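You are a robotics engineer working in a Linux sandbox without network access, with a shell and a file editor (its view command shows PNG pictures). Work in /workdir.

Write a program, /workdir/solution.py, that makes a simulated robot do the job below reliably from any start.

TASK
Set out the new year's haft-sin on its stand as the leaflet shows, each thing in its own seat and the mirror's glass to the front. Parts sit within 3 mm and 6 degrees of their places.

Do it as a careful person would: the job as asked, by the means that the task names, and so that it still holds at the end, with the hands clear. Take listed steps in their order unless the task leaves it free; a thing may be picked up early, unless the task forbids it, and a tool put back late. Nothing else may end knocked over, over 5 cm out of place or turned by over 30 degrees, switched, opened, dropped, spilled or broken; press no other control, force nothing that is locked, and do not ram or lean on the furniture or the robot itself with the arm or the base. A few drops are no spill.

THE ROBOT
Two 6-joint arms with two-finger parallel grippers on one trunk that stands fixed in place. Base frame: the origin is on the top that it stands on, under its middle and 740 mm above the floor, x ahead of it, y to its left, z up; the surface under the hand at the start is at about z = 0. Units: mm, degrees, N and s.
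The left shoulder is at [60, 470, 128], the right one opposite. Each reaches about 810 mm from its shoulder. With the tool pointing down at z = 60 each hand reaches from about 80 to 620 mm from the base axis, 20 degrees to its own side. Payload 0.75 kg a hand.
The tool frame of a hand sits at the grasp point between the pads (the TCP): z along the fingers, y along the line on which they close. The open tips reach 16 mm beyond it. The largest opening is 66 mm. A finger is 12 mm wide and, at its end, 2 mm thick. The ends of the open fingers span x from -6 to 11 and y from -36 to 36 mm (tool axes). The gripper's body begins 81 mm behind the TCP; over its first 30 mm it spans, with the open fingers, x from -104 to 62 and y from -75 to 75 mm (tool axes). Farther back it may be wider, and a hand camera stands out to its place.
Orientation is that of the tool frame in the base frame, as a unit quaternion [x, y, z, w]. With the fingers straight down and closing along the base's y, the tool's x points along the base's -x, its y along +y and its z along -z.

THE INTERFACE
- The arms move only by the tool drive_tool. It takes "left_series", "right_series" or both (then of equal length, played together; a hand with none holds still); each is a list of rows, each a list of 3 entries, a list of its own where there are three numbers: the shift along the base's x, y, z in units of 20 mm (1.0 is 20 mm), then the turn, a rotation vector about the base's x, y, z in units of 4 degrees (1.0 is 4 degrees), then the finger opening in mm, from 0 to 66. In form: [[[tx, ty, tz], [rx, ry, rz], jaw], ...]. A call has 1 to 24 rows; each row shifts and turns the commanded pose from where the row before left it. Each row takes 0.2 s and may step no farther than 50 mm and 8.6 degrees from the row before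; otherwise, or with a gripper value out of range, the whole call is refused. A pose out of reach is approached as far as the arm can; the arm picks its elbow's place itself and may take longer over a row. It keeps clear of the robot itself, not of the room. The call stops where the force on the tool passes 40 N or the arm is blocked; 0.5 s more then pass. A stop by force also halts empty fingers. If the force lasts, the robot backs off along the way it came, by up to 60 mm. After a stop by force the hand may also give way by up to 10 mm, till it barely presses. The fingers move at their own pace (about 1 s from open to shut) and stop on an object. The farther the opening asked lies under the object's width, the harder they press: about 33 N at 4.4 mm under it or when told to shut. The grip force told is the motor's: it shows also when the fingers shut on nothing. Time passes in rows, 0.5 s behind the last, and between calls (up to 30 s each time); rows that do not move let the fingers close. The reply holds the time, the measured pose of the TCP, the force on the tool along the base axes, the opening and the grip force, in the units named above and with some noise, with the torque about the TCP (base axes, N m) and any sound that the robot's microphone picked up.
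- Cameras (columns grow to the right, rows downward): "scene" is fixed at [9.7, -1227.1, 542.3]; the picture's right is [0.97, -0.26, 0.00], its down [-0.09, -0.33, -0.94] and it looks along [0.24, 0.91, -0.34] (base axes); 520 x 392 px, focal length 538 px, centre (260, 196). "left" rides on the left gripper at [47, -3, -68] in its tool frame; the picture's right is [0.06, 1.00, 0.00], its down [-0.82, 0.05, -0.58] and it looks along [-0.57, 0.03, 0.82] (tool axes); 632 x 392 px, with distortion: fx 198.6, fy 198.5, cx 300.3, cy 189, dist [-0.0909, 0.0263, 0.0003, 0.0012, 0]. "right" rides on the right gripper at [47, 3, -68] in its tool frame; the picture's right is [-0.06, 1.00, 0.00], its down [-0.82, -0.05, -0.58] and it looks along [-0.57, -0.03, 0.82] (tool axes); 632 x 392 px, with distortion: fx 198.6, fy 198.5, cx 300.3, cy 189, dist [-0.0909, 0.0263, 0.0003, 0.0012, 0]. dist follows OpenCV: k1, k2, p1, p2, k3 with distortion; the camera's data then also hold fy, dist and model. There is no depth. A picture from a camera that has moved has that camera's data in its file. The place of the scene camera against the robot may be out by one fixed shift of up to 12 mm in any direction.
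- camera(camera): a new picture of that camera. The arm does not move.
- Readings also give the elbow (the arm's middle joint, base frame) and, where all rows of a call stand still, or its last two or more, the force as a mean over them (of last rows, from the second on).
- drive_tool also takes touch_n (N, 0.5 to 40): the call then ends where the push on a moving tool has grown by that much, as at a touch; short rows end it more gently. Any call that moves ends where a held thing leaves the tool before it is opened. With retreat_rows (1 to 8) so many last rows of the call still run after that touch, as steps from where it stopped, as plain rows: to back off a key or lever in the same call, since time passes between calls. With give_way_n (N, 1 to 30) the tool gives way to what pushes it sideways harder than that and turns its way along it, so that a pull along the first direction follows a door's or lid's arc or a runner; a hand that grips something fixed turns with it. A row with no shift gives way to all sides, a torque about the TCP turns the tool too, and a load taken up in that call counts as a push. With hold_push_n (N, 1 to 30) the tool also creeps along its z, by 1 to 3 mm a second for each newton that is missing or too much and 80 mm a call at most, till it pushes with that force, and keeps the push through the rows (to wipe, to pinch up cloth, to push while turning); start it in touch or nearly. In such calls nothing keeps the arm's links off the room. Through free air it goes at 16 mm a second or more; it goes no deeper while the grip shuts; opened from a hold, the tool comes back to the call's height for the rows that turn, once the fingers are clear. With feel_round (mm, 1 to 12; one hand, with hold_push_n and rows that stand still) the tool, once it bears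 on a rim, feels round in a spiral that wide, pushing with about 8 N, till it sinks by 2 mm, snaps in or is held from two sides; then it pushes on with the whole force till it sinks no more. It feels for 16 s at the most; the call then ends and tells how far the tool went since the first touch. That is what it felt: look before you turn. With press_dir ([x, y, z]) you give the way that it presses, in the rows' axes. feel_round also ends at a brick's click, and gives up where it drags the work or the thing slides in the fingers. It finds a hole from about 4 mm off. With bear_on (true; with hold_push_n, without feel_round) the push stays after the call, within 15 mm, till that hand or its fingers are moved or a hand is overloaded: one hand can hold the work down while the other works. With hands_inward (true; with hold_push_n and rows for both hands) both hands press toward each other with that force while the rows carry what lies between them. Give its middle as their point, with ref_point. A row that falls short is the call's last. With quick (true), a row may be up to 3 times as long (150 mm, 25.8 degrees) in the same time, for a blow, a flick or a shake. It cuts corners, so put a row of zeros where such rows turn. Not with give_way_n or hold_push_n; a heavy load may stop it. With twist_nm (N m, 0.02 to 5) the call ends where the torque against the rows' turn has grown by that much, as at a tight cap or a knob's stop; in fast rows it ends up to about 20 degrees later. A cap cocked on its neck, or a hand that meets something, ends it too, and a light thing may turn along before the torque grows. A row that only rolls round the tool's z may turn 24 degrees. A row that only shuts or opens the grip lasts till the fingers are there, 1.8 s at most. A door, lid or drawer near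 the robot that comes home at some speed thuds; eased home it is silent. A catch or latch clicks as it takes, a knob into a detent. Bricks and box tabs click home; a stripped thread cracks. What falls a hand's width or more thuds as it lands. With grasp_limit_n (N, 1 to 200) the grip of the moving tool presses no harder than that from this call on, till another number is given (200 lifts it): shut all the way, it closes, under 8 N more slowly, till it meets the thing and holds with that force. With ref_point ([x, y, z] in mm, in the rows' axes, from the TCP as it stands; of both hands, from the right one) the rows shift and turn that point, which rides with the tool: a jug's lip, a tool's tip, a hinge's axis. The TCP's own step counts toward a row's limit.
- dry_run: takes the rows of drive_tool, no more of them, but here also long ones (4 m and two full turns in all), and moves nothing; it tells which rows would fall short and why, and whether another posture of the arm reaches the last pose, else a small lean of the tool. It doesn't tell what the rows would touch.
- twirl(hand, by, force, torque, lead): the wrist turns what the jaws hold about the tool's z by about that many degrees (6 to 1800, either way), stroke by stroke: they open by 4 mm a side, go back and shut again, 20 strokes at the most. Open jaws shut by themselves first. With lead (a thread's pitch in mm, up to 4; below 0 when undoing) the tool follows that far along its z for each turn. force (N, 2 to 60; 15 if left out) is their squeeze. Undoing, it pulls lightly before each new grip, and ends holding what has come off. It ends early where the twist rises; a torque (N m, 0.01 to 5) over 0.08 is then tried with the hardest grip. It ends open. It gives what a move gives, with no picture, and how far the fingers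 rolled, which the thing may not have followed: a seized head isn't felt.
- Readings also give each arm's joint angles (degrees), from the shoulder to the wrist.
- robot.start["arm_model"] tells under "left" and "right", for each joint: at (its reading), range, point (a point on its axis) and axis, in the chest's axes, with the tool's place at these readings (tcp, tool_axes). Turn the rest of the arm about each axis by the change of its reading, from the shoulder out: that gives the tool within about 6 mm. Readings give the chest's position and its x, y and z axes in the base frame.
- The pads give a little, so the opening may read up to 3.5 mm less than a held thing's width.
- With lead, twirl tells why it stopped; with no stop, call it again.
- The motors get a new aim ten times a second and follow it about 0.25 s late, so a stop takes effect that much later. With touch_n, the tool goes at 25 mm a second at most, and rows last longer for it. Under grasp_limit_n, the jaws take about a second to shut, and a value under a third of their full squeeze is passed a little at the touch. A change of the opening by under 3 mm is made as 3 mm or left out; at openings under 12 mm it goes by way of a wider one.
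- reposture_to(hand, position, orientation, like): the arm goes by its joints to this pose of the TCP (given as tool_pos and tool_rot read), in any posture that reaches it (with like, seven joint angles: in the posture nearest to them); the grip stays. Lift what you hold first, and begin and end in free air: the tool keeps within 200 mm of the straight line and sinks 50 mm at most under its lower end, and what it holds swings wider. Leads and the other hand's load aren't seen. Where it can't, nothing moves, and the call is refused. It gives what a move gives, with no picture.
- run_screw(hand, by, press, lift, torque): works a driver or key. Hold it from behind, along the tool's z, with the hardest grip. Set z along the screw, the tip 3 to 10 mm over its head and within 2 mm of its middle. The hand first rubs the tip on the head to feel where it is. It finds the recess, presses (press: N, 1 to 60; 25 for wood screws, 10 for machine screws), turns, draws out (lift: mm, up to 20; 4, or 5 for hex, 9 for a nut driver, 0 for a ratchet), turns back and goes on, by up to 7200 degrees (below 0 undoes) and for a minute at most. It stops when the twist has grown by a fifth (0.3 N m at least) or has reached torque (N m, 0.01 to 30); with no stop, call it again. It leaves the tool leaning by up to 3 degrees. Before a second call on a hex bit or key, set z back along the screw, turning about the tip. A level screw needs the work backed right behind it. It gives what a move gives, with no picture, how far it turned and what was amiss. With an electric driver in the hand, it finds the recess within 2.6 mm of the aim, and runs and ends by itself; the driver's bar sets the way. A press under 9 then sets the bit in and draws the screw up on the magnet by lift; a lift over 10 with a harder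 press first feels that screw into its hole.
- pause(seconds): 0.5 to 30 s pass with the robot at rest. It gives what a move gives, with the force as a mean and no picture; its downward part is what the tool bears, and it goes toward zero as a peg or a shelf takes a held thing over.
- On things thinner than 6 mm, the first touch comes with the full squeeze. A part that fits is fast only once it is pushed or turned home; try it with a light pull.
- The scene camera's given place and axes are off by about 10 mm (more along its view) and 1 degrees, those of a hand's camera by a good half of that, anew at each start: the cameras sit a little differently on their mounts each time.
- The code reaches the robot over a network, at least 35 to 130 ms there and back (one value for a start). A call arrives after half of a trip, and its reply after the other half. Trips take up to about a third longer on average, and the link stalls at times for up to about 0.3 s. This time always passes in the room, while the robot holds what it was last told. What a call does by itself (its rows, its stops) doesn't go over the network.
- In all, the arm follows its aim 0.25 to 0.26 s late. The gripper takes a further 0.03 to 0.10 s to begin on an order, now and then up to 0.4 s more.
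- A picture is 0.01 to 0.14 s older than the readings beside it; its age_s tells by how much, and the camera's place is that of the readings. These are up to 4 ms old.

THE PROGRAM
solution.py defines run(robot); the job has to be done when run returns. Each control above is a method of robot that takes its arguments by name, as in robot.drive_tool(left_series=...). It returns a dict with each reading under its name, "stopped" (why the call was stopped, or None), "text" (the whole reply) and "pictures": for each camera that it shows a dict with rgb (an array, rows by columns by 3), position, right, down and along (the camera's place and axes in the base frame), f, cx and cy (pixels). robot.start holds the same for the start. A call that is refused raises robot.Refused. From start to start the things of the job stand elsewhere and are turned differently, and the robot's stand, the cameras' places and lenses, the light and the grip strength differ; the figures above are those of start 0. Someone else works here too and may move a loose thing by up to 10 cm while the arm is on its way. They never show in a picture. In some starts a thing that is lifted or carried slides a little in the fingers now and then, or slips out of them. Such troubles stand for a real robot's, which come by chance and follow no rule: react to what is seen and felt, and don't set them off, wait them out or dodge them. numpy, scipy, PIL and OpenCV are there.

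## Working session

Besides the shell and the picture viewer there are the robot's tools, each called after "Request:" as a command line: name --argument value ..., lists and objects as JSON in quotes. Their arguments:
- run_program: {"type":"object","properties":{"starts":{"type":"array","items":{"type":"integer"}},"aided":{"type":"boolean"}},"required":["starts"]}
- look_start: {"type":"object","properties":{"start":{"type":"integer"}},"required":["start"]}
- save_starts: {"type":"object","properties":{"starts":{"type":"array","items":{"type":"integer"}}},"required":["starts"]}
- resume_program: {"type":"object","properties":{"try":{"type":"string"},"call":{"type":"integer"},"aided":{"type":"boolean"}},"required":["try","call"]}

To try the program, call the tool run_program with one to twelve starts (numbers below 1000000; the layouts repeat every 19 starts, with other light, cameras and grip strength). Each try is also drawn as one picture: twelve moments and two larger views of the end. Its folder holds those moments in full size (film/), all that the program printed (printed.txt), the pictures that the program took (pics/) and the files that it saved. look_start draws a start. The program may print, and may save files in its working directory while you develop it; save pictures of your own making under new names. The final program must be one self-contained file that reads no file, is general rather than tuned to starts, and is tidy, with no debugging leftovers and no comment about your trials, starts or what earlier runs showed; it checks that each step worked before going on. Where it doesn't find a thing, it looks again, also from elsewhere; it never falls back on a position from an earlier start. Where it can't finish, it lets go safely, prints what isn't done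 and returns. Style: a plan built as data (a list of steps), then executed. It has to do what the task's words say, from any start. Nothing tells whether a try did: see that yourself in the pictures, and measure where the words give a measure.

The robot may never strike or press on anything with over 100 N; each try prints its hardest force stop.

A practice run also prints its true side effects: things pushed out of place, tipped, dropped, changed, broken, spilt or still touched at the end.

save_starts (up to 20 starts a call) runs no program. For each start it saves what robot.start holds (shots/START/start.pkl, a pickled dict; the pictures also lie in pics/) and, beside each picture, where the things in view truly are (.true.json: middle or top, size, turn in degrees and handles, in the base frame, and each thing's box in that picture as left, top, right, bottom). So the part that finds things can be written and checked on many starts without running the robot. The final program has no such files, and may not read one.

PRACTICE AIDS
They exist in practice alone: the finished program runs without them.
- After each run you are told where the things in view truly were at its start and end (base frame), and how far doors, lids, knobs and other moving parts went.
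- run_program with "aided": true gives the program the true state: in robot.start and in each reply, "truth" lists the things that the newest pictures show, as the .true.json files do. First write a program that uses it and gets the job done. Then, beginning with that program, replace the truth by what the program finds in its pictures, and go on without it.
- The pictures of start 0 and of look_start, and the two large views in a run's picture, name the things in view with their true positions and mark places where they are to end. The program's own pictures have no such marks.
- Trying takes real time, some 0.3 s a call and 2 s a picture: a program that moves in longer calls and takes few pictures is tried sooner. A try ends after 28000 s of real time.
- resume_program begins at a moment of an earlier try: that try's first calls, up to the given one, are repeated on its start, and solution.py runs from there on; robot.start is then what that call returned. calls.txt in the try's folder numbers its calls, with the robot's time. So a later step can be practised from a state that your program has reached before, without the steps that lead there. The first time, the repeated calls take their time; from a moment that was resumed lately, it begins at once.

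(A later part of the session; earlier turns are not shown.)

```bash
cd /workdir; cat src/e_see.py src/f_plan.py
```

```text
# --------------------------------------------------------------- calibration

@dataclass
class Sighting:
    """The stand or the fingers as a view showed them, and how far to trust that."""
    view: View
    seen: np.ndarray
    weight: np.ndarray

    @classmethod
    def of(cls, view, camera, fit, slack):
        doubt = 6 * inverse(fit.information + 1e-4 * np.eye(6)) + np.diag(np.square(np.repeat(slack, 3)))
        return cls(view, inverse(camera) @ fit.pose, np.linalg.cholesky(inverse(doubt)).T)


def sight_fingers(arm, view, span):
    """Finds the fingertips in a view, within a span of where the arm's camera expects them."""
    eye, shape, pose = arm.eye(), finger_shape(view.jaw, FINGERTIP), np.eye(4)
    close = copy.copy(view)
    close.pose = eye
    looks = [(close, view.inside)]
    for reach, spacing, blur in ((span, 2, 2.5), (3, 1, 1)):
        steps = lattice([reach] * 3 + [0] * 3, spacing)
        pose = ranked(looks, shape, pose, nudged(pose, steps), blur)[0]
    fit = fit_edges(looks, shape, pose, [5, 5, 5, 1, 1, 2], (4, 3, 2, 2))
    note('  fingers',arm.side,fit.hits,fit.share,offset(fit.pose,np.eye(4))) #D
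    return Sighting.of(view, eye, fit, (0.8, 0.8)) if fit.share > 0.7 else None


def sight_stand(view, guess, span, things=()):
    """Finds the stand in a view whose direction may be out by some degrees."""
    looks, pose = [(view, view.unhidden((t.kind.shape, t.pose) for t in things))], guess
    for spans, spacings, blur in (([0, 0, 0, span, span, span], 1.2, 3),
                                  ([0, 0, 2 * span, 1.8, 1.8, 1.8], [1, 1, 4, 0.6, 0.6, 0.6], 1.5)):
        steps = nudged(view.pose, lattice(spans, spacings)) @ inverse(view.pose)
        pose = ranked(looks, STAND, pose, steps @ pose, blur)[0]
    fit = fit_edges(looks, STAND, pose, [15, 15, 15, 4, 4, 4], (6, 5, 4, 3, 3, 2, 2))
    note('  stand',fit.hits,fit.share,offset(fit.pose,guess)) #D
    return Sighting.of(view, view.pose, fit, (0.4, 0.08)) if fit.share > 0.6 and fit.hits > 120 else None


def level_pose(x, y, yaw):
    return frame((x, y, 0), turn(Z, yaw))


def yaw_of(pose):
    return np.degrees(np.arctan2(pose[..., 1, 0] - pose[..., 0, 1], pose[..., 0, 0] + pose[..., 1, 1]))


def calibrate(arms, stand, of_stand, of_fingers):
    """Fits the arms' flaws and the stand's pose to the sightings; returns that pose."""
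    def errors(values):
        pose, found = level_pose(*values[:3]), [values[2:3] / 5]
        for arm, flaws in zip(arms, values[3:].reshape(len(arms), -1)):
            found.append(flaws / FLAW_SPREAD)
            eye = arm.eye(flaws)
            for sightings, origin in ((of_stand[arm], pose), (of_fingers[arm], np.eye(4))):
                if sightings:
                    joints = np.array([s.view.joints for s in sightings])
                    tools = arm.tool_at(joints, flaws) if origin is pose else np.eye(4)
                    misses = offset(tools @ eye @ [s.seen for s in sightings], origin)
                    found.append(([s.weight for s in sightings] @ misses[..., None]).ravel())
        return np.concatenate(found)

    values = np.r_[stand[:2, 3], yaw_of(stand), np.ravel([arm.flaws for arm in arms])]
    for loss in ("soft_l1", "cauchy"):
        values = least_squares(errors, values, loss=loss, f_scale=2.5, max_nfev=20).x
    note('calibrated',values[:3],np.percentile(abs(errors(values)),[50,90,100]),'\n',values[3:].reshape(2,-1)) #D
    for arm, flaws in zip(arms, values[3:].reshape(len(arms), -1)):
        arm.flaws = flaws
    return level_pose(*values[:3])


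# ------------------------------------------------------------ finding things

STAND_SIGNS = [("wood", np.vstack([rectangle(-95, 95, -155, 155, 30)[::5], spots((60, 30))])),
               ("not wood", rectangle(-135, 135, -195, 195, 25)[::5])]
AREA_WEIGHT = 0.5  # of a patch of the right colour, against a bit of outline


def resemblance(looks, signs, poses):
    """How well the pictures show the signs' colours for a thing at each pose, from 0 to 1."""
    score = np.ones(len(poses))
    for colour, points in signs:
        world, hits, seen = carry(poses, points), 0, 0.1 * len(points)
        for view, free in looks:
            pixels, rays = view.project(world), world - view.pose[:3, 3]
            weight = lookup(free, pixels) * (rays[..., 2] ** 2 / (rays ** 2).sum(-1)) ** 2
            alike = np.max([view.like(name, pixels) for name in colour.removeprefix("not ").split(" or ")], 0)
            hits += (alike * weight).sum(1)
            seen += weight.sum(1)
        score *= 1 - hits / seen if colour.startswith("not ") else np.sqrt(hits / seen)
    return score


def grid(xs, ys, spacing):
    x, y = np.meshgrid(np.arange(*xs, spacing), np.arange(*ys, spacing))
    return np.c_[x.ravel(), y.ravel(), np.zeros(x.size)]


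def rough_stand(views):
    """The stand's pose as one arm's views show it by its colour, or None."""
    looks = [(view, view.unhidden()) for view in views]
    places = grid((200, 500), (-250, 250), 12)
    poses = frame(places[:, None], turn(Z, np.arange(-16, 17, 4))).reshape(-1, 4, 4)
    score = resemblance(looks, STAND_SIGNS, poses)
    note('rough stand',score.max(),offset(poses[score.argmax()],np.eye(4))) #D
    return poses[score.argmax()] if score.max() > 0.3 else None


def measure(looks, kind, guess, spread, search, hidden=(-np.inf,)):
    """Fits a thing's outline, starting from the best few poses up to `search` from the guess."""
    shape, pivot, fits = sunk(kind.shape, *hidden), Z * kind.hold, []
    spacing = np.repeat([1.7, np.degrees(4 / max(kind.height, kind.radius))], 3)
    for spun in guess @ frame(rotation=turn(Z, kind.spins)):
        poses = ranked(looks, shape, spun, nudged(spun, lattice(search, spacing), pivot), 1.4)
        for _ in range(max(4 // len(kind.spins), 1)):
            if len(poses):
                fits.append(fit_edges(looks, shape, poses[0], spread, (3, 2, 2), spun, pivot))
                poses = poses[length(offset(poses, poses[0], pivot) / spacing, axis=1) > 1.9]
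    return max(fits, key=lambda fit: fit.merit)


def clearest(looks, point, count):
    return sorted(looks, key=lambda look: -clearness(*look, point))[:count]


def area_score(looks, kind, pose):
    return area_scores(looks, kind.shape, pose, pose[None], ORIGIN)[0]


def likely_places(looks, kind, places, count=3):
    """Some places, well apart, where the pictures show a thing's colours."""
    (colours, _), = kind.body
    cores = [ring(0.4 * kind.radius, z, count=4) for z in (kind.radius, kind.height / 2)]
    score = sum(resemblance(looks, [(colours, core)], frame(places)) for core in cores)
    for _ in range(count):
        if score.max(initial=0) > 0.5:
            best = places[score.argmax()]
            score[length(places - best, axis=1) < 45] = 0
            yield best


def hunt(looks, thing, place):
    """The best fit for a round thing that stands or lies near a place, with its colours counted in."""
    kind, guesses = thing.kind, []
    shape, pivot, reach = kind.shape, Z * kind.height / 2, kind.height / 3 + 12

    def fitted(pose, tilt, search):
        fit = measure(looks, kind, pose, [6, 6, 3, tilt, tilt, 6], search)
        return replace(fit, merit=fit.merit + AREA_WEIGHT * area_score(looks, kind, fit.pose))

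    for rest in [*shifted(np.array(kind.rests()), place), thing.pose]:
        near = nudged(rest, lattice([reach, reach, 0, 0, 0, 0], 4))
        areas = area_scores(looks, shape, rest, near, pivot)
        rough = near[areas.argmax()]
        near = nudged(rough, lattice([5, 5, 3, 0, 0, 0], [1.7, 1.7, 3, 1, 1, 1]))
        edges = edge_scores(looks, shape, rough, near, 1.6)
        guesses.append((edges.max() + AREA_WEIGHT * areas.max(), near[edges.argmax()]))
    guesses = [pose for _, pose in sorted(guesses, key=lambda guess: -guess[0])]
    standing = fitted(max(guesses, key=lambda pose: pose[2, 2] > 0.99), 1, [3, 3, 3, 0, 0, 0])
    lying = sorted((fitted(pose, 4, [1.5, 1.5, 0, 0, 0, 5]) for pose in guesses[:8]), key=lambda fit: -fit.merit)
    lying += [fitted(fit.pose, 4, [3, 3, 1.5, 6, 6, 6]) for fit in lying[:2]]
    return surest(standing, max(lying, key=lambda fit: fit.merit))


def candidates(looks, kind, places):
    """(merit, thing) for the likeliest of these places for a kind of thing."""
    colour, points = kind.signs[0]
    middle = [(0, 0, np.mean(points, 0)[2])]
    poses = frame(places[resemblance(looks, [(colour, middle)], frame(places)) > 0.35])
    score = resemblance(looks, kind.signs, poses)
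    for _ in range(kind.count + 2):
        if not (score > 0.15).any():
            return
        best = poses[score.argmax()]
        fit = measure(clearest(looks, carry(best, middle[0]), 3), kind, best, [8, 8, 3, 1, 1, 8], [8, 8, 3, 0, 0, 0])
        colours = resemblance(looks, kind.signs, fit.pose[None])[0]
        note('    cand',kind.name,fit.pose[:3,3],score.max(),colours,fit.share,fit.hits) #D
        yield max(score.max(), colours) * fit.share, Thing(kind, fit.pose)
        score[length(poses[:, :3, 3] - best[:3, 3], axis=1) < 30] = 0


def clearness(view, free, point):
    """How well a view shows the surroundings of a point."""
    around = point + ring(25, 0, count=8)
    ray = point - view.pose[:3, 3]
    return lookup(free, view.project(around)).mean() ** 2 * -ray[2] / length(ray) ** 2


def apart(a, b):
    """Whether two things can both be where they were seen."""
    room = sum(thing.kind.radius if thing.kind.round else 8 for thing in (a, b))
    return length(a.place[:2] - b.place[:2]) > 0.7 * room


def find_things(looks, wanted, places, others):
    """The things of the wanted kinds (named once for each) that the pictures show."""
    found = [each for kind in dict.fromkeys(wanted) for each in candidates(looks, kind, places)]
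    wanted, things = list(wanted), []
    for merit, thing in sorted(found, key=lambda each: -each[0]):
        if merit > 0.15 and thing.kind in wanted and all(apart(thing, t) for t in [*things, *others]):
            wanted.remove(thing.kind)
            things.append(thing)
            note('  found',thing.kind.name,thing.place,merit) #D
    return things


# ------------------------------------------------------------- keeping clear

PINCH = np.array([3.9, 0, 12])  # the point of the tool between the fingertips
REACH = 585                     # how far from its shoulder a wrist is taken
CRUISE = 105                    # an empty hand stays this high, over whatever may have been moved
HAND_BALLS = np.array([(x, y, -82, 16) for x in (-11, 11) for y in range(-60, 61, 20)]
                      + [(52, 0, -76, 13), (35, 0, -92, 17), (-80, 0, -116, 29), (-45, 0, -108, 24)]
                      + [(0, 0, z, 34) for z in (-115, -145, -175, -200)], float)


def slab(pose, half_x, half_y, top, radius=0.0, bottom=-1000.0, at=(0, 0)):
    """An obstacle: an upright block with rounded corners; with no sides left, a post."""
    return (*carry(pose, (*at, 0))[:2], np.radians(yaw_of(pose)), half_x, half_y, radius, bottom, top)


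def post(place, radius, top, bottom=-1000.0):
    return slab(frame(place), 0, 0, top, radius, bottom)


def slabs_of(thing):
    kind, pose = thing.kind, thing.pose
    if not kind.round:
        return [slab(pose, 7, half, pose[2, 3] + top) for half, top in ((50, 122), (38, 140), (18, 151))]
    if not thing.toppled:
        return [post(thing.middle, kind.radius, pose[2, 3] + kind.height)]
    middles = carry(pose, np.outer(np.linspace(0.15, 0.85, 5) * kind.height, Z))
    return [post(middle, kind.radius, thing.heights.max()) for middle in middles]


def load_balls(kind):
    if not kind.round:
        return np.array([(0, y, z, 6) for z, half in zip(range(6, 150, 12), [20, 20] + [44] * 7 + [38, 30, 15])
                         for y in np.linspace(-half, half, 9)])
    return np.array([(*point, 0) for z in np.linspace(0, kind.height, 5) for point in ring(kind.radius, z, count=12)])


def body_balls(arm, joints, jaw, loaded=True):
    """Middles and radii of balls that fill an arm, its hand and its load."""
    cuts = np.array([FINGERTIP[0], FINGERTIP[1], (-45, -24, 26, 5, 30), (-68, -26, 26, 6, 38)])
    along = [np.interp(np.arange(-66, 16, 9), cuts[::-1, 0], column[::-1]) for column in cuts.T]
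    fingers = [(x, side * (jaw / 2 + y), z, 0) for z, x0, x1, y0, y1 in zip(*along) for side in (1, -1)
               for x, y in ((x0, y0), (x1, y0), (x0, y1), (x1, y1), ((x0 + x1) / 2, y1))]
    balls = np.vstack([fingers, HAND_BALLS])
    if arm.load and loaded:
        load = load_balls(arm.load.kind)
        balls = np.vstack([balls, np.c_[carry(arm.grip, load[:, :3]), load[:, 3]]])
    tools = arm.tool_at(joints)
    wrist, elbow = carry(tools, -HAND * Z), arm.linkage.elbow(joints)
    forearm = np.stack([wrist + part * (elbow - wrist) for part in np.linspace(0.12, 1, 8)], -2)
    return (np.concatenate([carry(tools, balls[:, :3]), forearm], -2), np.r_[balls[:, 3], [38] * 8])


def gaps(middles, radii, obstacles):
    """For each obstacle, how near each set of balls comes to it."""
    found = []
    for x, y, yaw, half_x, half_y, radius, bottom, top in obstacles:
        dx, dy, z = middles[..., 0] - x, middles[..., 1] - y, middles[..., 2]
        beside = np.hypot((abs(dx * np.cos(yaw) + dy * np.sin(yaw)) - half_x).clip(0),
                          (abs(dy * np.cos(yaw) - dx * np.sin(yaw)) - half_y).clip(0)) - radius
        above = np.maximum(z - top, bottom - z)
        gap = np.hypot(beside.clip(0), above.clip(0)) + np.maximum(beside, above).clip(None, 0)
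        found.append((gap - radii).min(1))
    return np.array(found)


def clearance(middles, radii, obstacles):
    return gaps(middles, radii, obstacles).min(0)


def allowed(joints):
    return ((joints > JOINT_LOW) & (joints < JOINT_HIGH)).all(-1)


def strain(arm, poses):
    """How awkward tool poses are for an arm; infinite where it can't take them."""
    joints = arm.joints_for(poses)
    stretch = length(carry(poses, -HAND * Z) - arm.linkage.shoulder, axis=-1)
    cost = (((stretch - 510) / 35).clip(0) ** 2 + (joints[..., 3] / 45) ** 2 + (joints[..., 5] / 110) ** 2
            + ((45 - joints[..., 4]) / 15).clip(0) ** 2 + ((joints[..., 2] - 150) / 15).clip(0) ** 2)
    return np.where(allowed(joints), cost, np.inf)


def swing(arm, start, end, parts):
    """Poses between two, with the wrist going round the shoulder and the hand's slope kept."""
    def split(pose):
        wrist = carry(pose, -HAND * Z) - arm.linkage.shoulder
        bearing = np.degrees(np.arctan2(wrist[1], wrist[0]))
        heading = np.degrees(np.arctan2(-pose[0, 1], pose[1, 1]))
        values = [bearing, length(wrist[:2]), wrist[2], (heading - bearing + 180) % 360 - 180]
        return np.array(values), turn(Z, -heading) @ pose[:3, :3]

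    (a, slope_a), (b, slope_b) = split(start), split(end)
    bearing, out, up, heading = (a + np.outer(parts, b - a)).T
    rotation = turn(Z, bearing + heading) @ from_rotvec(np.outer(parts, to_rotvec(slope_b @ slope_a.T))) @ slope_a
    wrist = arm.linkage.shoulder + turn(Z, bearing)[..., 0] * out[:, None] + np.outer(up, Z)
    return frame(wrist + HAND * rotation[..., 2], rotation)


def extent(arm, start, end):
    """The length of a swing, with a degree counted as 4 mm."""
    poses = swing(arm, start, end, np.linspace(0, 1, 5))
    return length(offset(poses[1:], poses[:-1]) * np.repeat([1, 4], 3), axis=1).sum()


def raised(arm, pose, level):
    """The pose lifted to a level, as far as the arm's reach and joints let it."""
    pose = shifted(pose, Z * max(level - pose[2, 3], 0))
    wrist = carry(pose, -HAND * Z) - arm.linkage.shoulder
    out = length(wrist[:2])
    excess = max(out - np.sqrt(max(REACH ** 2 - wrist[2] ** 2, 0)), 0)
    joints = arm.joints_for(shifted(pose, -excess * wrist * [1, 1, 0] / out))
    return arm.tool_at(joints.clip(JOINT_LOW + 1, JOINT_HIGH - 1))


def routes(arm, start, goal):
    """Ways from start to goal as lists of poses: up and over first, then round about."""
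    levels = np.arange(max(min(start[2, 3], goal[2, 3]), 0 if arm.load else CRUISE), 340, 22)
    ends = [(raised(arm, start, level), raised(arm, goal, level)) for level in levels]
    for out, back in ends:
        yield [start, out, back, goal]
    for detour in (50, 100, 160):
        for (out, back), part in itertools.product(ends[::2], (0.5, 0.8, 0.2)):
            for aside in ring(detour, 0, count=8):
                yield [start, out, shifted(swing(arm, out, back, [part])[0], aside), back, goal]


def plan_route(arm, goal, obstacles, jaw, room=16):
    """The first route that leaves room all the way (less only near its ends), else the roomiest."""
    ends = np.array([arm.tool, goal])
    at_ends = clearance(*body_balls(arm, arm.joints_for(ends), jaw), obstacles)
    best, best_spare = None, -np.inf
    for route in routes(arm, *ends):
        poses = np.vstack([swing(arm, a, b, np.linspace(0, 1, int(extent(arm, a, b) / 10) + 2)[1:])
                           for a, b in zip(route, route[1:])])
        away = length(poses[:, None, :2, 3] - ends[:, :2, 3], axis=2)
        joints = arm.joints_for(poses)
        if not allowed(joints[length(poses[:, :3, 3] - ends[0, :3, 3], axis=1) > 30]).all():
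            continue
        wanted = np.minimum((at_ends - 1 + 0.2 * away).min(1), room)
        spare = (clearance(*body_balls(arm, joints, jaw), obstacles) - wanted).min()
        if spare > best_spare:
            best, best_spare = route, spare
        if spare >= 0:
            break
    note('  route',arm.side,best_spare,at_ends,*[p[:3,3].round() for p in best or []]) #D
    if best_spare < -0.6 * room:
        raise NoWay(f"the {arm.side} arm has no clear way")
    return best


def follow(arm, route, pace):
    """Drives a route at about `pace` mm to a row, easing in and out of each leg."""
    path = []
    for a, b in zip(route, route[1:]):
        size = extent(arm, a, b)
        if size > 1:
            rows = int(size / pace + np.sqrt(size) / 4) + 2
            parts = np.r_[np.linspace(0, 1, rows + 1)[1:], 1]
            path.extend(arm.joints_for(swing(arm, a, b, (parts + (1 - np.cos(np.pi * parts)) / 2) / 2)))
    if path:
        arm.steer(path[:-1])


def viewpoints(arm, target, distances, obstacles, ahead=9, room=22):
    """Clear tool poses whose camera has a point `ahead` degrees off the fingers' way, with their strain."""
    toward = target - arm.linkage.shoulder
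    bearing = np.degrees(np.arctan2(toward[1], toward[0]))
    heading, lean, distance = np.array(list(itertools.product(range(-75, 76, 15), range(-10, 41, 10), distances))).T
    rotation = pointing(bearing + heading, lean)
    camera = target - pointing(bearing + heading, lean + ahead)[..., 2] * distance[:, None]
    poses = frame(camera - rotation @ arm.mount[:3, 3], rotation)
    cost = strain(arm, poses)
    good = (cost < 6) & (clearance(*body_balls(arm, arm.joints_for(poses), OPEN), obstacles) > room)
    return poses[good], cost[good]


def varied(arm, poses, cost, count):
    """Some of the poses: the easiest, and then those that differ most from the ones chosen."""
    chosen, joints = list(np.argsort(cost)[:1]), arm.joints_for(poses) * [3, 2, 1, 1.5, 1.5, 0.5]
    while 0 < len(chosen) < min(count, len(poses)):
        unlike = length(joints[:, None] - joints[chosen], axis=2).min(1)
        chosen.append(np.argmax(unlike / (1 + 0.1 * cost)))
    return poses[chosen]
```

```bash
cd /workdir; cat src/g_work.py src/h_hand.py
```

```text
# ------------------------------------------------------------- the workplace

# Where the left hand looks the table over from: x, y, heading and lean; the right one mirrors it.
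SURVEY = [(330, 400, 0, -5), (200, 330, -20, -20), (170, 200, -30, -15), (260, 130, 0, -10),
          (360, 110, -10, 5), (430, 150, 10, 10), (440, 330, -20, 8), (420, 470, 10, 5),
          (300, 480, 30, -5)]
OTHER_TOURS = [(20, 45), (-35, -30)]  # the shifts of that round when it has to be made again
TABLE = ((20, 570), (-640, 640))
# What stays behind where some things stood: half depth, half width, top and corner radius.
HOLDERS = {CANDLE: (0, 0, 23, 14), MIRROR: (17, 37, 23), RED_EGG: (0, 0, 12, 18), BLUE_EGG: (0, 0, 12, 18)}


class Workplace:
    """The two arms, and what they have seen of the table."""

    def __init__(self, robot):
        self.arms = [Arm(robot, side) for side in ("left", "right")]
        self.stand, self.things, self.holders, self.surveyed = level_pose(336, 0, 0), [], [], False
        Rec.job=self #D

    def other(self, arm):
        return self.arms[arm is self.arms[0]]

    def nearest(self, place):
        """The arms, the one on the side of a place first."""
        return sorted(self.arms, key=lambda arm: length(arm.linkage.shoulder - place))

    def fixtures(self, floor):
        """The stand, the furniture and the robot's own trunk, as obstacles; the table comes first."""
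        stand = self.stand
        found = [slab(stand, 2000, 2000, floor if self.surveyed else 175),
                 slab(stand, 108, 168, BOARD_TOP), slab(stand, 32, 168, STEP_TOP, at=(76, 0)),
                 post((-10, 0, 0), 60, 50), post((-10, 0, 0), 45, 1000)]
        found += [slab(stand, 0, 0, 40, 20, at=(0, side * CUP_Y)) for side in (1, -1)]
        found += [slab(np.eye(4), 200, 2000, top, at=(200 + x, 0)) for x, top in ((583, 90), (610, 170), (655, 500))]
        for each in self.arms:
            found += [post(each.linkage.shoulder, 100, 25), post(each.linkage.shoulder, 72, 165)]
        return found + self.holders

    def clutter(self, *without, floor=TRAY_TOP):
        """The fixtures and all things but some, as obstacles."""
        return self.fixtures(floor) + [s for thing in self.things if thing not in without for s in slabs_of(thing)]

    def obstacles(self, arm):
        """All that an arm has to keep clear of, the other arm included."""
        other = self.other(arm)
        middles, radii = body_balls(other, other.joints, other.jaw)
        return self.clutter(arm.load) + [
            post(middle, radius + 8, middle[2] + radius + 8, middle[2] - radius - 8)
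            for number, (middle, radius) in enumerate(zip(middles, radii)) if radius > 0 or number % 9 == 0]

    def travel(self, arm, goal):
        arm.anchor()
        route = plan_route(arm, goal, self.obstacles(arm), max(arm.opening, arm.jaw))
        follow(arm, route, 22 if arm.load else 32)
        arm.anchor()

    def aside(self, arm):
        return frame((280, 450 * np.sign(arm.linkage.shoulder[1]), 260), pointing(0, 0))

    def park(self, arm):
        if length(arm.tool[:3, 3] - self.aside(arm)[:3, 3]) > 40:
            self.travel(arm, self.aside(arm))

    def tour(self, arm, shift=(0, 0)):
        """Pictures of an arm's half of the table."""
        side, views, arm.jaw = np.sign(arm.linkage.shoulder[1]), [], OPEN
        self.park(self.other(arm))
        for x, y, heading, lean in SURVEY:
            self.travel(arm, frame((x + shift[0], side * (y + shift[1]), 255), pointing(side * heading, lean)))
            views.append(arm.look())
        return views

    def visit(self, place, distances, count):
        """Brings one hand after the other to some viewpoints on a place, and yields it at each."""
        for arm in self.nearest(place):
            self.park(self.other(arm))
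            arm.jaw = OPEN
            for pose in varied(arm, *viewpoints(arm, place, distances, self.obstacles(arm)), count):
                with suppress(NoWay):
                    self.travel(arm, pose)
                    yield arm

    def study_stand(self, arm):
        """Pictures of an arm's half of the table and of the stand, and the stand's rough pose."""
        views = []
        for shift in [(0, 0)] + OTHER_TOURS:
            views += self.tour(arm, shift)
            if (stand := rough_stand(views)) is not None:
                break
        else:
            raise Trouble("the stand isn't to be seen")
        poses = varied(arm, *viewpoints(arm, carry(stand, BOARD_TOP * Z), (250, 300), self.obstacles(arm)), 8)
        for pose, jaw in zip(sorted(poses, key=lambda p: arm.joints_for(p)[5]), itertools.cycle((45, 25, OPEN))):
            arm.jaw = jaw
            self.travel(arm, pose)
            views.append(arm.look())
        arm.jaw = OPEN
        return views, stand

    def survey(self):
        """Calibrates both arms on the stand, and finds the things."""
        for arm in self.arms:
            arm.reposture(self.aside(arm))
        views, guesses = {}, {}
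        of_stand, of_fingers = {arm: [] for arm in self.arms}, {arm: [] for arm in self.arms}
        for arm in self.arms:
            views[arm], guesses[arm] = self.study_stand(arm)
        self.stand = guesses[self.arms[0]]
        for finger_span, stand_span in ((12, 9), (0, 2)):
            for arm in self.arms:
                of_fingers[arm] = [s for view in views[arm][-6:] if (s := sight_fingers(arm, view, finger_span))]
            calibrate(self.arms, self.stand, of_stand, of_fingers)
            for arm in self.arms:
                located = [arm.locate(view) for view in views[arm]]
                guess = self.stand if of_stand[arm] else guesses[arm]
                near = [view for view in located if clearness(view, view.unhidden(), guess[:3, 3]) > 0]
                of_stand[arm] = [s for view in near if (s := sight_stand(view, guess, stand_span))]
            self.stand = calibrate(self.arms, self.stand, of_stand, of_fingers)
        note('sightings',[(len(of_stand[a]),len(of_fingers[a])) for a in self.arms]) #D
        if not all(len(of_stand[arm]) > 2 and of_fingers[arm] for arm in self.arms):
            raise Trouble("the arms can't be calibrated")
        self.take_stock([arm.locate(view) for arm in self.arms for view in views[arm]])
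        self.search_table()
        self.holders = [slab(t.pose, *HOLDERS[t.kind]) for t in self.things if t.kind in HOLDERS]
        self.surveyed = True

    def floor(self, xs, ys):
        """Places on the table, the tray and the stand."""
        places = grid(xs, ys, 4)
        on_step = carry(inverse(self.stand), places)[:, 0] > 44
        places[:, 2] = np.where(self.on_stand(places), np.where(on_step, STEP_TOP, BOARD_TOP), TRAY_TOP / 2)
        return places

    def on_stand(self, places):
        return (abs(carry(inverse(self.stand), places)[..., :2]) < (112, 172)).all(-1)

    def missing(self):
        """The kinds of things that aren't known, once for each thing."""
        return [kind for kind in KINDS for _ in range(kind.count - sum(t.kind is kind for t in self.things))]

    def take_stock(self, views):
        """Takes up the missing things that these views show."""
        places = self.floor(*TABLE)
        looks = [(view, view.unhidden()) for view in views]
        self.things += find_things(looks, self.missing(), places[~self.on_stand(places)], self.things)

    def search_table(self):
        """Looks the table over again, from other places, while something is missing."""
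        for shift in OTHER_TOURS:
            if self.missing():
                views = [view for arm in self.arms for view in self.tour(arm, shift)]
                self.take_stock(views)
                for kind in self.missing():
                    thing = Thing(kind, self.stand)
                    self.things += [thing] * self.spot(thing, views, 700)

    def unhidden(self, view, thing=None, pose=None):
        """A look at a thing (at another pose, maybe) or at the stand: the view, and its uncovered pixels."""
        eye, bodies, distance = view.pose[:3, 3], [], np.inf
        if thing:
            middle = carry(thing.pose if pose is None else pose, Z * thing.kind.height / 2)
            distance = length(middle - eye)
            if not self.on_stand(middle) and self.on_stand(np.linspace(eye, middle)).any():
                bodies.append((STAND, self.stand))
        bodies += [(t.kind.shape, t.pose) for t in self.things if t is not thing and length(t.middle - eye) < distance]
        bodies += [(finger_shape(arm.opening, part), arm.tool) for arm in self.arms for part in FINGER_PARTS
                   if length(arm.tool - view.tool) > 50]
        return view, view.unhidden(bodies)

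    def spot(self, thing, views, span=150):
        """Seeks a thing round where it was, however it lies; tells whether the views show it."""
        kind, others = thing.kind, [t for t in self.things if t is not thing]
        looks = [(view, view.unhidden((t.kind.shape, t.pose) for t in others)) for view in views]
        places = self.floor(*[np.clip((at - span, at + span), *ends) for at, ends in zip(thing.middle, TABLE)])
        found = [] if kind.round else [(0, t.pose) for t in find_things(looks, [kind], places, others)]
        for place in likely_places(looks, kind, places, 3 * kind.round):
            near = [self.unhidden(view, thing, frame(place)) for view, _ in clearest(looks, place + Z * kind.radius, 2)]
            fit = hunt(near, thing, place)
            colours = area_score(near, kind, fit.pose)
            note('  hunt',kind.name,int(fit.merit),fit.share,fit.hits,colours,carry(fit.pose,Z*kind.height/2),fit.pose[:3,2],truth(kind,fit.pose)) #D
            if fit.hits > 20 and fit.share > 0.5 and colours > 0 and all(apart(Thing(kind, fit.pose), t) for t in others):
                found.append((fit.merit, fit.pose))
        thing.pose = max(found, key=lambda each: each[0], default=(0, thing.pose))[1]
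        return bool(found)

    def find_again(self, thing):
        """Looks for a thing from one place after another; it counts as missing till it is seen."""
        self.things.remove(thing)
        for arm in self.visit(thing.middle * (1, 1, 0), (200, 250), 3):
            if self.spot(thing, [arm.look()]):
                self.things.append(thing)
                return


# ------------------------------------------------------------------ handling

class Moved(Trouble):
    """A thing isn't where the hand went to take it."""


@dataclass
class Seat:
    """Where a thing is to stand."""
    pose: np.ndarray
    depth: float = 0    # how far its foot is then under a rim
    snug: bool = False  # whether that rim fits the foot closely
    base: Thing = None  # the thing that it stands in

    @property
    def hidden(self):
        """Up to what height the seat hides a thing, and through how wide a mouth that part shows."""
        return self.depth + 2, 23 if self.base and not self.snug else 0

    @property
    def play(self):
        """How far off its place a thing may be let go, where the seat doesn't guide it."""
        return 1.6 if self.depth else 8


LEANS = np.arange(-20, 56, 5)
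TOPPLED_LEANS = np.r_[-140:-20:10, 30:141:10]
SPINS = frame(rotation=turn(Z, np.arange(0, 360, 10)))


def grips(thing):
    """The ways to hold a thing, as its poses in the tool's axes, and what each costs."""
    kind, leans = thing.kind, TOPPLED_LEANS if thing.toppled else LEANS
    holds = (kind.hold, *kind.holds * thing.toppled)
    heading, lean, hold = np.array(list(itertools.product([0] if kind.round else [90, -90], leans, holds))).T
    tools = frame(np.outer(hold, Z), pointing(heading, lean)) @ frame(-PINCH)
    return inverse(tools), (lean / 18) ** 2 * (not thing.toppled) + (kind.hold - hold) / 10


def drop_for(grip, seat):
    """How far above its seat a thing is let go, so that the fingertips stay over the rim."""
    z, x0, x1, _, _ = FINGERTIP[0]
    tips = carry(inverse(grip), [(x0, 0, z), (x1, 0, z)])
    return (seat.depth + 1.5 - tips[..., 2].min(-1)).clip(0)


def upright(pose, pivot=ORIGIN):
    return nudged(pose, np.r_[ORIGIN, to_rotvec(righting(pose[:3, 2]))], pivot)


def settled(thing):
    """A thing's pose, upright unless it was seen to lean clearly."""
    leaning = angle_between(thing.pose[:3, 2], Z) > 5
    return thing.pose if leaning else upright(thing.pose, Z * thing.kind.hold)


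def turned_like(seat, pose, kind):
    """The seat's pose for a thing, with a round one keeping the way that it is turned."""
    if not kind.round:
        return seat
    return frame(seat[:3, 3], righting(pose[:3, 2], seat[:3, 2]) @ pose[:3, :3])


def hover(thing, tool):
    """How far above a pose that grips a thing the open hand is clear of it."""
    return thing.heights.max() - carry(tool, PINCH)[2] + 32


def stances(arm, kind, pose, grip, obstacles):
    """For each grip, the best tool pose that holds a thing at a pose, and what it costs."""
    tools = pose[..., None, :, :] @ (SPINS if kind.round else SPINS[:1]) @ inverse(grip)[:, None]
    cost = np.maximum(strain(arm, tools), strain(arm, shifted(tools, Z * 45)) - 2)
    near = cost < 25
    if near.any():
        balls = body_balls(arm, arm.joints_for(tools[near]), min(kind.width + 12, OPEN), loaded=False)
        gap = gaps(*balls, obstacles)
        cost[near] += np.where(gap.min(0) > 1, (((14 - gap) / 5).clip(0) ** 2).sum(0), np.inf)
    cost[~near] = np.inf
    return tools[np.arange(len(grip)), cost.argmin(1)], cost.min(1)


class Handler(Workplace):
    """Picks things up and puts them down, going by the hands' cameras."""

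    def __init__(self, robot):
        super().__init__(robot)
        self.lost = []

    def stances_at(self, arm, thing, seat, grip):
        poses = shifted(seat.pose, np.outer(drop_for(grip, seat), Z))
        floor = min(TRAY_TOP, Thing(thing.kind, seat.pose).heights.min() - 1.5)
        return stances(arm, thing.kind, poses, grip, self.clutter(thing, seat.base, floor=floor))

    def stance(self, arm, thing, seat, grip):
        tools, cost = self.stances_at(arm, thing, seat, grip[None])
        note('  stance',cost,arm.joints_for(tools[0])) #D
        if np.isinf(cost[0]):
            raise NoWay(f"the {arm.side} hand has no room for the {thing.kind.name}")
        return tools[0]

    def look_by_stand(self, arm):
        """Takes a picture, and corrects the arm's pose by where it shows the stand."""
        arm.correction = np.eye(4)
        view = arm.look()
        fit = fit_edges([self.unhidden(view)], STAND, self.stand, [3, 3, 3, 0.5, 0.5, 0.5], (5, 4, 3, 2, 2))
        note('  drift',fit.share,fit.hits,offset(fit.pose,self.stand)) #D
        if fit.share > 0.5:
            arm.correction = self.stand @ inverse(fit.pose)
        return arm.locate(view)

    def watch(self, view, thing, search, edge_on=False):
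        """Measures a loose thing anew; it is a Trouble if it isn't there."""
        kind, looks = thing.kind, [self.unhidden(view, thing)]
        if thing.toppled and search > 5:
            self.spot(thing, [view], 25)
        tilt = 4 if thing.toppled else 0.3
        if edge_on:
            fit = measure(looks, kind, settled(thing), [8, 0.05, 0.05, 0.01, 0.3, 4], [search, 0, 0, 0, 0, 0])
        else:
            fit = measure(looks, kind, settled(thing), [8, 8, 2, tilt, tilt, 4], [search, search, 3, 0, 0, 0])
            fit = surest(fit, measure(looks, kind, fit.pose, [4] * 6, [1.5, 1.5, 0, 5, 5, 0]))
        colours = area_score(looks, kind, fit.pose) if thing.toppled else resemblance(looks, kind.signs, fit.pose[None])[0]
        note('  watch',kind.name,fit.share,fit.hits,colours,offset(fit.pose,thing.pose,Z*kind.hold),fit.pose[:3,3],truth(kind,fit.pose)) #D
        there = fit.hits >= 20 and fit.share > (0.4 if colours > 0.3 else 0.55 if edge_on else 0.65)
        if not there or fit.share < 0.72 and kind.round:
            if self.spot(thing, [view], 100):
                there &= length(offset(thing.pose, fit.pose, Z * kind.hold)[:2]) < 5
            elif not there:
                self.lost.append(thing)
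        if not there:
            raise Moved(f"the {kind.name} isn't where it was")
        thing.pose = fit.pose

    def watch_neighbours(self, view, thing):
        """Finds the things round one that have been moved since they were seen."""
        for other in self.things:
            if other is not thing and length(other.place - thing.place) < 160 and not self.on_stand(other.place):
                look = self.unhidden(view, other)
                if clearness(*look, other.middle) > 0.002 and resemblance([look], other.kind.signs, other.pose[None]) < 0.1:
                    note('  neighbour',other.kind.name,other.place,truth(other.kind,other.pose)) #D
                    self.spot(other, [view])

    def watch_load(self, arm, views, hidden=(-np.inf,)):
        """Measures how a thing lies in the hand, where it may have slid; a flat one takes a second camera."""
        thing, kind, tool = arm.load, arm.load.kind, arm.tool
        thing.pose = tool @ arm.grip
        if not kind.round and len(views) == 1:
            return
        looks = [(copy.copy(view), self.unhidden(view, thing)[1]) for view in views]
        for view, _ in looks:
            view.pose = inverse(tool) @ view.pose
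        fit = measure(looks, kind, arm.first_grip, [1.5, 0.7, 1.5, 0.6, 0.8, 0.6], [3, 0, 3, 0, 0, 0], hidden)
        slid = measure(looks, kind, arm.grip, [6, 1, 6, 4, 8, 2], [8, 0, 8, 5, 12, 0], hidden)
        note('  load',fit.share,fit.hits,'%.0f/%.0f'%(fit.merit,slid.merit),offset(surest(fit,slid).pose,arm.grip,Z*kind.hold),carry(surest(fit,slid).pose,Z*kind.hold),truth(kind,tool@fit.pose)) #D
        if surest(fit, slid) is slid and slid.share > 0.6:
            fit, arm.first_grip = slid, slid.pose
        if fit.share > 0.3:
            arm.grip, thing.pose = fit.pose, tool @ fit.pose
        elif hidden[0] < 0:
            raise Trouble(f"the {kind.name} can't be made out in the {arm.side} hand")

    def face(self, arm, target):
        """Brings an empty hand to where it sees a point from the front; tells whether it got there."""
        arm.jaw = OPEN
        poses, cost = viewpoints(arm, target, (160, 190, 220, 260), self.obstacles(arm), ahead=26, room=28)
        sight = target - carry(poses, arm.mount[:3, 3])
        distance = length(sight, axis=1)
        cost += 12 * length(sight / distance[:, None] - (0.8, 0, -0.6), axis=1) + distance / 40
        for pose in poses[np.argsort(cost)[:3]]:
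            with suppress(NoWay):
                self.travel(arm, pose)
                return True
        return False

    def pick(self, arm, thing, grip):
        kind = thing.kind
        self.park(self.other(arm))
        arm.correction = np.eye(4)
        if not kind.round and self.face(arm, thing.middle):
            self.watch(arm.look(), thing, 10)
        arm.jaw = min(kind.width + (13 if thing.toppled else 22), OPEN)
        tool = self.stance(arm, thing, Seat(settled(thing)), grip)
        self.travel(arm, shifted(tool, Z * hover(thing, tool)))
        for rise, search in ((hover(thing, tool) - 18, 10), (0, 3)):
            view = arm.look()
            self.watch(view, thing, search, edge_on=not kind.round)
            if rise:
                self.watch_neighbours(view, thing)
                self.stance(arm, thing, Seat(settled(thing)), grip)
            tool = turned_like(settled(thing), tool @ grip, kind) @ inverse(grip)
            if length(offset(tool, arm.tool)[3:]) > 16:
                raise Moved(f"the {kind.name} lies otherwise than it seemed")
            for _ in range(3):
                arm.glide(shifted(tool, Z * rise))
                miss = offset(shifted(tool, Z * rise), arm.tool, PINCH)
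                note('  glide',miss) #D
                if length(miss[:2]) < 1.6 and abs(miss[2]) < 1.8 + rise / 6:
                    break
        if thing.home is None or kind.stands and not self.on_stand(thing.place):
            thing.home = settled(thing)
        arm.set_jaw(0, grasp_limit_n=kind.squeeze)
        note('  shut',arm.opening,Rec.last[arm.side+'_finger_force']) #D
        if not -6 < arm.opening - kind.width < 4:
            raise Trouble(f"the {kind.name} wasn't gripped")
        arm.load, arm.grip = thing, inverse(arm.tool) @ thing.pose
        arm.grip[1, 3] -= carry(arm.grip, Z * kind.hold)[1]
        arm.first_grip = arm.grip
        arm.glide(shifted(arm.tool, Z * 38), pace=6)
        self.watch_load(arm, [arm.look()])

    def sight(self, arm, watchers, seat, hidden=(-np.inf,)):
        """Measures the load and its seat in the same pictures; returns the pose that the load is to have."""
        by_stand = self.on_stand(seat.pose[:3, 3])
        views = [self.look_by_stand(each) if by_stand else each.look() for each in watchers]
        self.watch_load(arm, views, hidden)
        goal, base = seat.pose, seat.base
        if base:
            looks = [self.unhidden(view, base) for view in views]
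            fit = measure(looks, base.kind, base.pose, [1, 1, 0.3, 0.2, 0.2, 1], [0] * 6, [SEAT_DEPTH])
            note('  base',fit.share,fit.hits,offset(fit.pose,base.pose)) #D
            goal = upright(fit.pose @ inverse(base.pose) @ goal)
        return turned_like(goal, arm.load.pose, arm.load.kind)

    def aim(self, arm, watchers, seat):
        """Brings the load's foot just above its seat; returns the height that it is to come down to."""
        for rounds in range(3):
            goal = shifted(self.sight(arm, watchers, seat), Z * drop_for(arm.grip, seat))
            entry, foot = shifted(goal, Z * (seat.depth - 2) * seat.snug), arm.grip[:3, 3]
            miss = entry[:2, 3] - arm.landing(arm.joints, foot, entry[2, 3])
            note('  aim',miss,'up',arm.load.place[2]-entry[2,3],'tilt',angle_between(arm.load.pose[:3,2],goal[:3,2]),'drop',drop_for(arm.grip,seat)) #D
            if rounds and length(miss) < 0.3 * seat.play + 0.2 * rounds:
                break
            arm.line_up(entry @ inverse(arm.grip), foot, 9, 0.3 * seat.play)
        return goal[2, 3]

    def press_home(self, arm, watchers, seat, bottom):
        """Lowers the load till it is stopped; tells whether it is then down in its seat."""
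        foot, drop, rim = arm.grip[:3, 3], drop_for(arm.grip, seat), bottom + seat.depth
        caught = seat.snug and arm.lower(foot, rim - 6.5) > rim - 3
        if not caught:
            height = arm.lower(foot, bottom if drop else bottom - 3)
            if height > bottom + 1.2:
                height = arm.lower(foot, bottom if drop else height - 5)
            caught = seat.snug and height > bottom + 3.5
        if caught:
            note('  caught',arm.load.place[2]-bottom) #D
            arm.feel_round()
        height = arm.load.place[2]
        miss = carry(inverse(self.sight(arm, watchers, seat, seat.hidden)), arm.load.place) - Z * drop
        note('  down',height-bottom,'seen',miss,'tilt',angle_between(arm.load.pose[:3,2],Z)) #D
        return miss[2] < 3.5 and (seat.snug or length(miss[:2]) < seat.play)

    def put(self, arm, seat):
        """Sets the load into a seat and lets go; returns the arms whose cameras are on it."""
        thing, kind = arm.load, arm.load.kind
        above = seat.depth + 24 - drop_for(arm.grip, seat)
        self.travel(arm, shifted(self.stance(arm, thing, seat, arm.grip), Z * above))
        watchers = [arm]
        if not kind.round and self.face(self.other(arm), seat.pose[:3, 3] + Z * 60):
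            watchers.append(self.other(arm))
        for _ in range(4):
            bottom = self.aim(arm, watchers, seat)
            if self.press_home(arm, watchers, seat, bottom):
                break
            arm.glide(shifted(arm.tool, Z * (bottom + seat.depth * seat.snug + 12 - thing.place[2])), free=False)
            arm.anchor()
        else:
            raise Trouble(f"the {kind.name} doesn't go into its seat")
        self.let_go(arm)
        thing.pose = turned_like(seat.pose, thing.pose, kind)
        return watchers

    def let_go(self, arm):
        """Takes the pressure off, opens the fingers and lifts the hand clear."""
        thing, arm.load = arm.load, None
        arm.steer(arm.joints, still=1)
        arm.set_jaw(thing.kind.width + 10)
        arm.glide(shifted(arm.tool, Z * hover(thing, arm.tool)))

    def sits(self, views, thing, seat):
        """Whether these views show a thing in its seat."""
        kind, looks = thing.kind, [self.unhidden(view, thing) for view in views]
        guess = turned_like(seat.pose, thing.pose, kind)
        fit = measure(looks, kind, guess, [1, 1, 0.7, 0.7, 0.7, 3], [1.5, 1.5, 0, 0, 0, 0], seat.hidden)
        free = measure(looks, kind, guess, [5, 5, 5, 8, 8, 3], [3, 3, 5, 5, 5, 0], seat.hidden)
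        note('  check',fit.share,fit.hits,'%.0f/%.0f'%(fit.merit,free.merit),offset(fit.pose,guess,Z*kind.height/2),offset(free.pose,guess,Z*kind.height/2),truth(kind,fit.pose)) #D
        fit = surest(fit, free)
        miss = offset(fit.pose, turned_like(seat.pose, fit.pose, kind), Z * kind.height / 2)
        if fit.share < 0.4 or fit.hits < 12:
            return False
        thing.pose = fit.pose
        return length(miss[:2]) < (2.7 if seat.snug else 2.1) and abs(miss[2]) < 3.2 and length(miss[3:]) < 4.5

    def check(self, watchers, thing, seat):
        """Whether a thing sits in its seat; in doubt, it is looked at from other places too."""
        views = [self.look_by_stand(arm) for arm in watchers]
        if views and self.sits(views, thing, seat):
            return True
        for arm in itertools.islice(self.visit(seat.pose[:3, 3] + Z * thing.kind.height / 2, (130, 160, 200), 2), 2):
            views.append(self.look_by_stand(arm))
            if self.sits(views, thing, seat):
                return True
        return False
```

```bash
cd /workdir; cat src/i_job.py; tail -n 5 /tmp/ft0; tail -n 5 /tmp/ft1
```

```text
# ------------------------------------------------------------------- the job

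@dataclass(eq=False)
class Step:
    """One thing to set out, on the stand or in what an earlier step has set there."""
    name: str
    kind: Kind
    place: tuple      # of its foot
    depth: float      # how far that is under the seat's rim
    snug: bool = True
    base: str = None


def in_board(name, kind, x, y):
    return Step(name, kind, (x, y, BOARD_TOP - SEAT_DEPTH), SEAT_DEPTH)


PLAN = [
    Step("left candlestick", STICK, (BACK_ROW, STICK_Y, STEP_TOP - SEAT_DEPTH), SEAT_DEPTH),
    Step("right candlestick", STICK, (BACK_ROW, -STICK_Y, STEP_TOP - SEAT_DEPTH), SEAT_DEPTH),
    Step("left candle", CANDLE, (0, 0, 51.5), 15, base="left candlestick"),
    Step("right candle", CANDLE, (0, 0, 51.5), 15, base="right candlestick"),
    Step("mirror", MIRROR, (BACK_ROW, 0, STEP_TOP - 13.5), 13.5),
    in_board("oleaster bowl", OLEASTER_BOWL, MIDDLE_ROW, -76),
    in_board("sprout bowl", SPROUT_BOWL, MIDDLE_ROW, 0),
    in_board("pudding bowl", PUDDING_BOWL, MIDDLE_ROW, 76),
    Step("blue egg", BLUE_EGG, (0, -CUP_Y, 29), 10.5, snug=False),
    Step("red egg", RED_EGG, (0, CUP_Y, 29), 10.5, snug=False),
    in_board("purple bowl", PURPLE_BOWL, FRONT_ROW, -114),
    in_board("coin bowl", COIN_BOWL, FRONT_ROW, -38),
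    in_board("yellow bowl", YELLOW_BOWL, FRONT_ROW, 38),
    in_board("sumac bowl", SUMAC_BOWL, FRONT_ROW, 114),
    Step("garlic", GARLIC, (0, 0, 11.5), 22.7, snug=False, base="purple bowl"),
    Step("apple", APPLE, (0, 0, 11.5), 22.7, snug=False, base="yellow bowl"),
]
STEPS = {step.name: step for step in PLAN}

ATTEMPTS = 9                      # to move one thing, each with a new grip
RELAY = ((70, 180), (-130, 131))  # where one arm may set a thing down for the other
RELAY_COST = 7.0


class Job(Handler):
    """Works through the plan, and gets over what goes wrong."""

    def __init__(self, robot):
        super().__init__(robot)
        self.done = {}     # the things that sit in their seats, by the names of the steps
        self.shunned = []  # (thing, arm, grip) that came to nothing

    def seat(self, step):
        """A step's seat; a loose one is midway between where the plan and its base have it."""
        base = self.done.get(step.base)
        pose = (self.seat(STEPS[step.base]).pose if step.base else self.stand) @ frame(step.place)
        if base:
            pose = shifted(pose, (carry(base.pose, step.place) - pose[:3, 3]) * (1 if step.snug else 0.5))
        return Seat(pose, step.depth, step.snug, base)

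    def thing_for(self, step):
        """The nearest thing of a step's kind that isn't set out yet."""
        if step.kind in self.missing():
            self.search_table()
        loose = [t for t in self.things if t.kind is step.kind and t not in self.done.values()]
        place = self.seat(step).pose[:3, 3]
        return min(loose, key=lambda thing: length(thing.place - place), default=None)

    def free_spots(self, thing, room, count):
        """The roomiest places between the arms, with at least some room round them."""
        places = grid(*RELAY, 22)
        spare = clearance(places[:, None] + Z * 10, room, self.clutter(thing)[1:])
        order = np.argsort(abs(places[:, 1]) / 10 - spare.clip(0, 40))
        return places[order[spare[order] > 6][:count]]

    def stops(self, thing):
        """Where a thing can be stood for a while."""
        if thing.kind.stands:
            return [Seat(frame(place)) for place in self.free_spots(thing, thing.kind.radius, 5)]
        return [Seat(thing.home, 15, True)] if thing.home is not None and thing.home[2, 2] > 0.99 else []

    def beds(self, thing, tilt):
        """Ways to lay a thing down on its side."""
        kind = thing.kind
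        return [Seat(shifted(kind.resting(turn(Z, heading) @ turn(Y, tilt)), place))
                for place in self.free_spots(thing, max(kind.radius, kind.height / 2), 1)
                for heading in range(0, 360, 45)]

    def choose(self, thing, seat, direct):
        """(arm, grip, where to) for the best way to bring a thing to, or toward, its seat; or None."""
        def costs(where, pose=thing.pose):
            grip, price = grips(Thing(thing.kind, pose))
            return np.array([self.stances_at(arm, thing, where, grip)[1] + price / 2 for arm in self.arms])

        def cheapest(start, ends):
            return min((costs(start, start.pose) + costs(end, start.pose)).min() for end in ends)

        take, stops, grip = costs(Seat(settled(thing))), self.stops(thing), grips(thing)[0]
        for failed, arm, held in self.shunned:
            take[self.arms.index(arm)] += 5 * (failed is thing) * (length(offset(grip, held)[:, 3:], axis=1) < 12)
        ways = [(take + costs(seat), seat)] if direct and not (thing.toppled and thing.kind.stands) else []
        if all(cost.min() > RELAY_COST for cost, _ in ways) and (thing.toppled or thing.kind.stands):
            ways += [(take + costs(stop) + RELAY_COST + cheapest(stop, [seat]), stop) for stop in stops]
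        if all(cost.min() > 3 * RELAY_COST for cost, _ in ways) and thing.toppled:
            ends = stops[:2] if thing.kind.stands else stops + [seat]
            ways += [(take + costs(bed) + 3 * RELAY_COST + cheapest(bed, ends), bed)
                     for bed in self.beds(thing, min(angle_between(thing.pose[:3, 2], Z), 92)) if ends]
        cost, target = min(ways, key=lambda way: way[0].min(), default=(np.array(np.inf), None))
        if np.isinf(cost.min()):
            return None
        side, number = np.unravel_index(cost.argmin(), cost.shape)
        note('choose',thing.kind.name,self.arms[side].side,cost.min(),'direct',target is seat,'lean',angle_between(grip[number][:3,2],-Z),target.pose[:3,3],target.pose[:3,2]) #D
        return self.arms[side], grip[number], target

    def move(self, thing, arm, grip, target):
        """Moves a thing with one grip; returns the arms whose cameras are then on it."""
        try:
            self.pick(arm, thing, grip)
            return self.put(arm, target)
        except Trouble as trouble:
            if not isinstance(trouble, Moved) and not arm.slipped:
                self.shunned.append((thing, arm, grip))
            raise

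    def set_back(self, arm):
        """Sets the load down where it came from, or wherever else it can."""
        thing = arm.load
        homes = [Seat(thing.home)] if thing.kind.stands and thing.home[2, 2] > 0.99 else []
        for seat in homes + self.stops(thing) + self.beds(thing, 90):
            with suppress(NoWay):
                self.put(arm, seat)
                return
        raise Trouble(f"there is no place to set the {thing.kind.name} down")

    def recover(self):
        """Frees both hands after a Trouble, and looks for what has been lost."""
        for arm in self.arms:
            if arm.slipped:
                self.lost.append(arm.load)
                arm.load = None
            if not arm.load and arm.jaw == 0:
                arm.set_jaw(arm.opening + 12)
            if clearance(*body_balls(arm, arm.joints[None], arm.opening), self.obstacles(arm)) < 12:
                arm.glide(shifted(arm.tool, Z * 35), pace=6, free=False)
            if arm.load:
                self.set_back(arm)
        while self.lost:
            self.find_again(self.lost.pop())

    def perform(self, step, direct=True):
        """Brings a step's thing to its seat, or else only to a free spot."""
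        note('STEP',step.name,direct) #D
        troubled = False
        for _ in range(ATTEMPTS):
            try:
                if troubled:
                    self.recover()
                troubled, thing, seat = False, self.thing_for(step), self.seat(step)
                way = thing and self.choose(thing, seat, direct)
                if not way:
                    note('TROUBLE','no way' if thing else 'not found') #D
                    print(f"{step.name}: " + ("neither hand has room for it" if thing else "it isn't to be seen"))
                    return
                watchers = self.move(thing, *way)
                if way[-1] is seat:
                    if not self.check(watchers, thing, seat):
                        raise Trouble(f"the {thing.kind.name} doesn't sit right")
                    self.done[step.name] = thing
                if step.name in self.done or not direct:
                    return
            except Trouble as trouble:
                note('TROUBLE',trouble) #D
                print(f"{step.name}: {trouble}")
                troubled = True
        with suppress(Trouble):
            self.recover()

    def behind_stand(self, step):
        """Whether the candles and the mirror, once set out, would bar the way to a step's thing."""
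        places = [carry(inverse(self.stand), t.place) for t in self.things if t.kind is step.kind]
        return step.kind.stands and step.kind is not STICK and any(x > 108 and abs(y) < 190 for x, y, _ in places)

    def review(self):
        """Looks at all that is set out once more, and strikes off what doesn't sit."""
        note('STEP','review') #D
        views = [self.look_by_stand(arm) for arm in self.visit(carry(self.stand, Z * 40), (220, 260), 2)]
        for name, thing in list(self.done.items()):
            seat, pose = self.seat(STEPS[name]), thing.pose
            if not self.sits(views, thing, seat):
                thing.pose = pose
                if not self.check([], thing, seat):
                    note('STRUCK',name) #D
                    del self.done[name]

    def work(self):
        self.survey()
        for step in filter(self.behind_stand, PLAN):
            self.perform(step, direct=False)
        for last_round in (False, True):
            for step in PLAN:
                if any(arm.load for arm in self.arms):
                    raise Trouble("a hand can't be freed")
                if step.name not in self.done and (step.base is None or step.base in self.done):
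                    self.perform(step)
            if not last_round:
                self.review()

    def finish(self):
        """Lets go of what is still held, as low as can be, and takes the hands away."""
        for arm in self.arms:
            with suppress(Trouble):
                if arm.load:
                    with suppress(Trouble):
                        arm.send([shifted(arm.command, -Z * arm.load.place[2])], touch_n=6)
                    self.let_go(arm)
        for arm in self.arms * 2:
            with suppress(Trouble):
                self.park(arm)


def run(robot):
    job = Job(robot)
    try:
        job.work()
    except Trouble as trouble:
        print(f"Giving up: {trouble}")
    job.finish()
    left = [step.name for step in PLAN if step.name not in job.done]
    print("Not done: " + ", ".join(left) if left else "The haft-sin is set out.")
ok   55 L18 sumac bowl (108,-215) tilt 88 head 120 3s | r11/50r>l0/5>
ok   56 L6 coin bowl (288,483) tilt 56 head -60 2s | l9/40r>l1/0>
ok   57 L1 coin bowl (395,468) tilt 88 head -80 2s | l11/30r>l1/0>
ok   58 L9 oleaster bowl (359,-499) tilt 56 head -40 2s | r9/30r>r1/5>
ok   59 L14 red egg (542,216) tilt 48 head -70 2s | l14/50r>l1/0>
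ok   103 L10 left candle (480,58) tilt 88 head 70 1s | l8/70>
ok   104 L13 right candle (471,-137) tilt 88 head -130 8s | r24/90>
ok   105 L5 right candle (496,-76) tilt 88 head 0 5s | r26/100>
FAIL 106 L10 right candle (486,-78) tilt 88 head 140 625s | r20/90> sp-11 !!right arm has no clear  sp-15 sp-15 sp-15 sp-15 sp-15 sp-15 sp-15 !!there is no place to s  sp-15 sp-15 sp-15 sp-15 sp-15 sp-15 sp-15 
ok   107 L2 right candle (509,-194) tilt 88 head 160 1s | r6/70>
```

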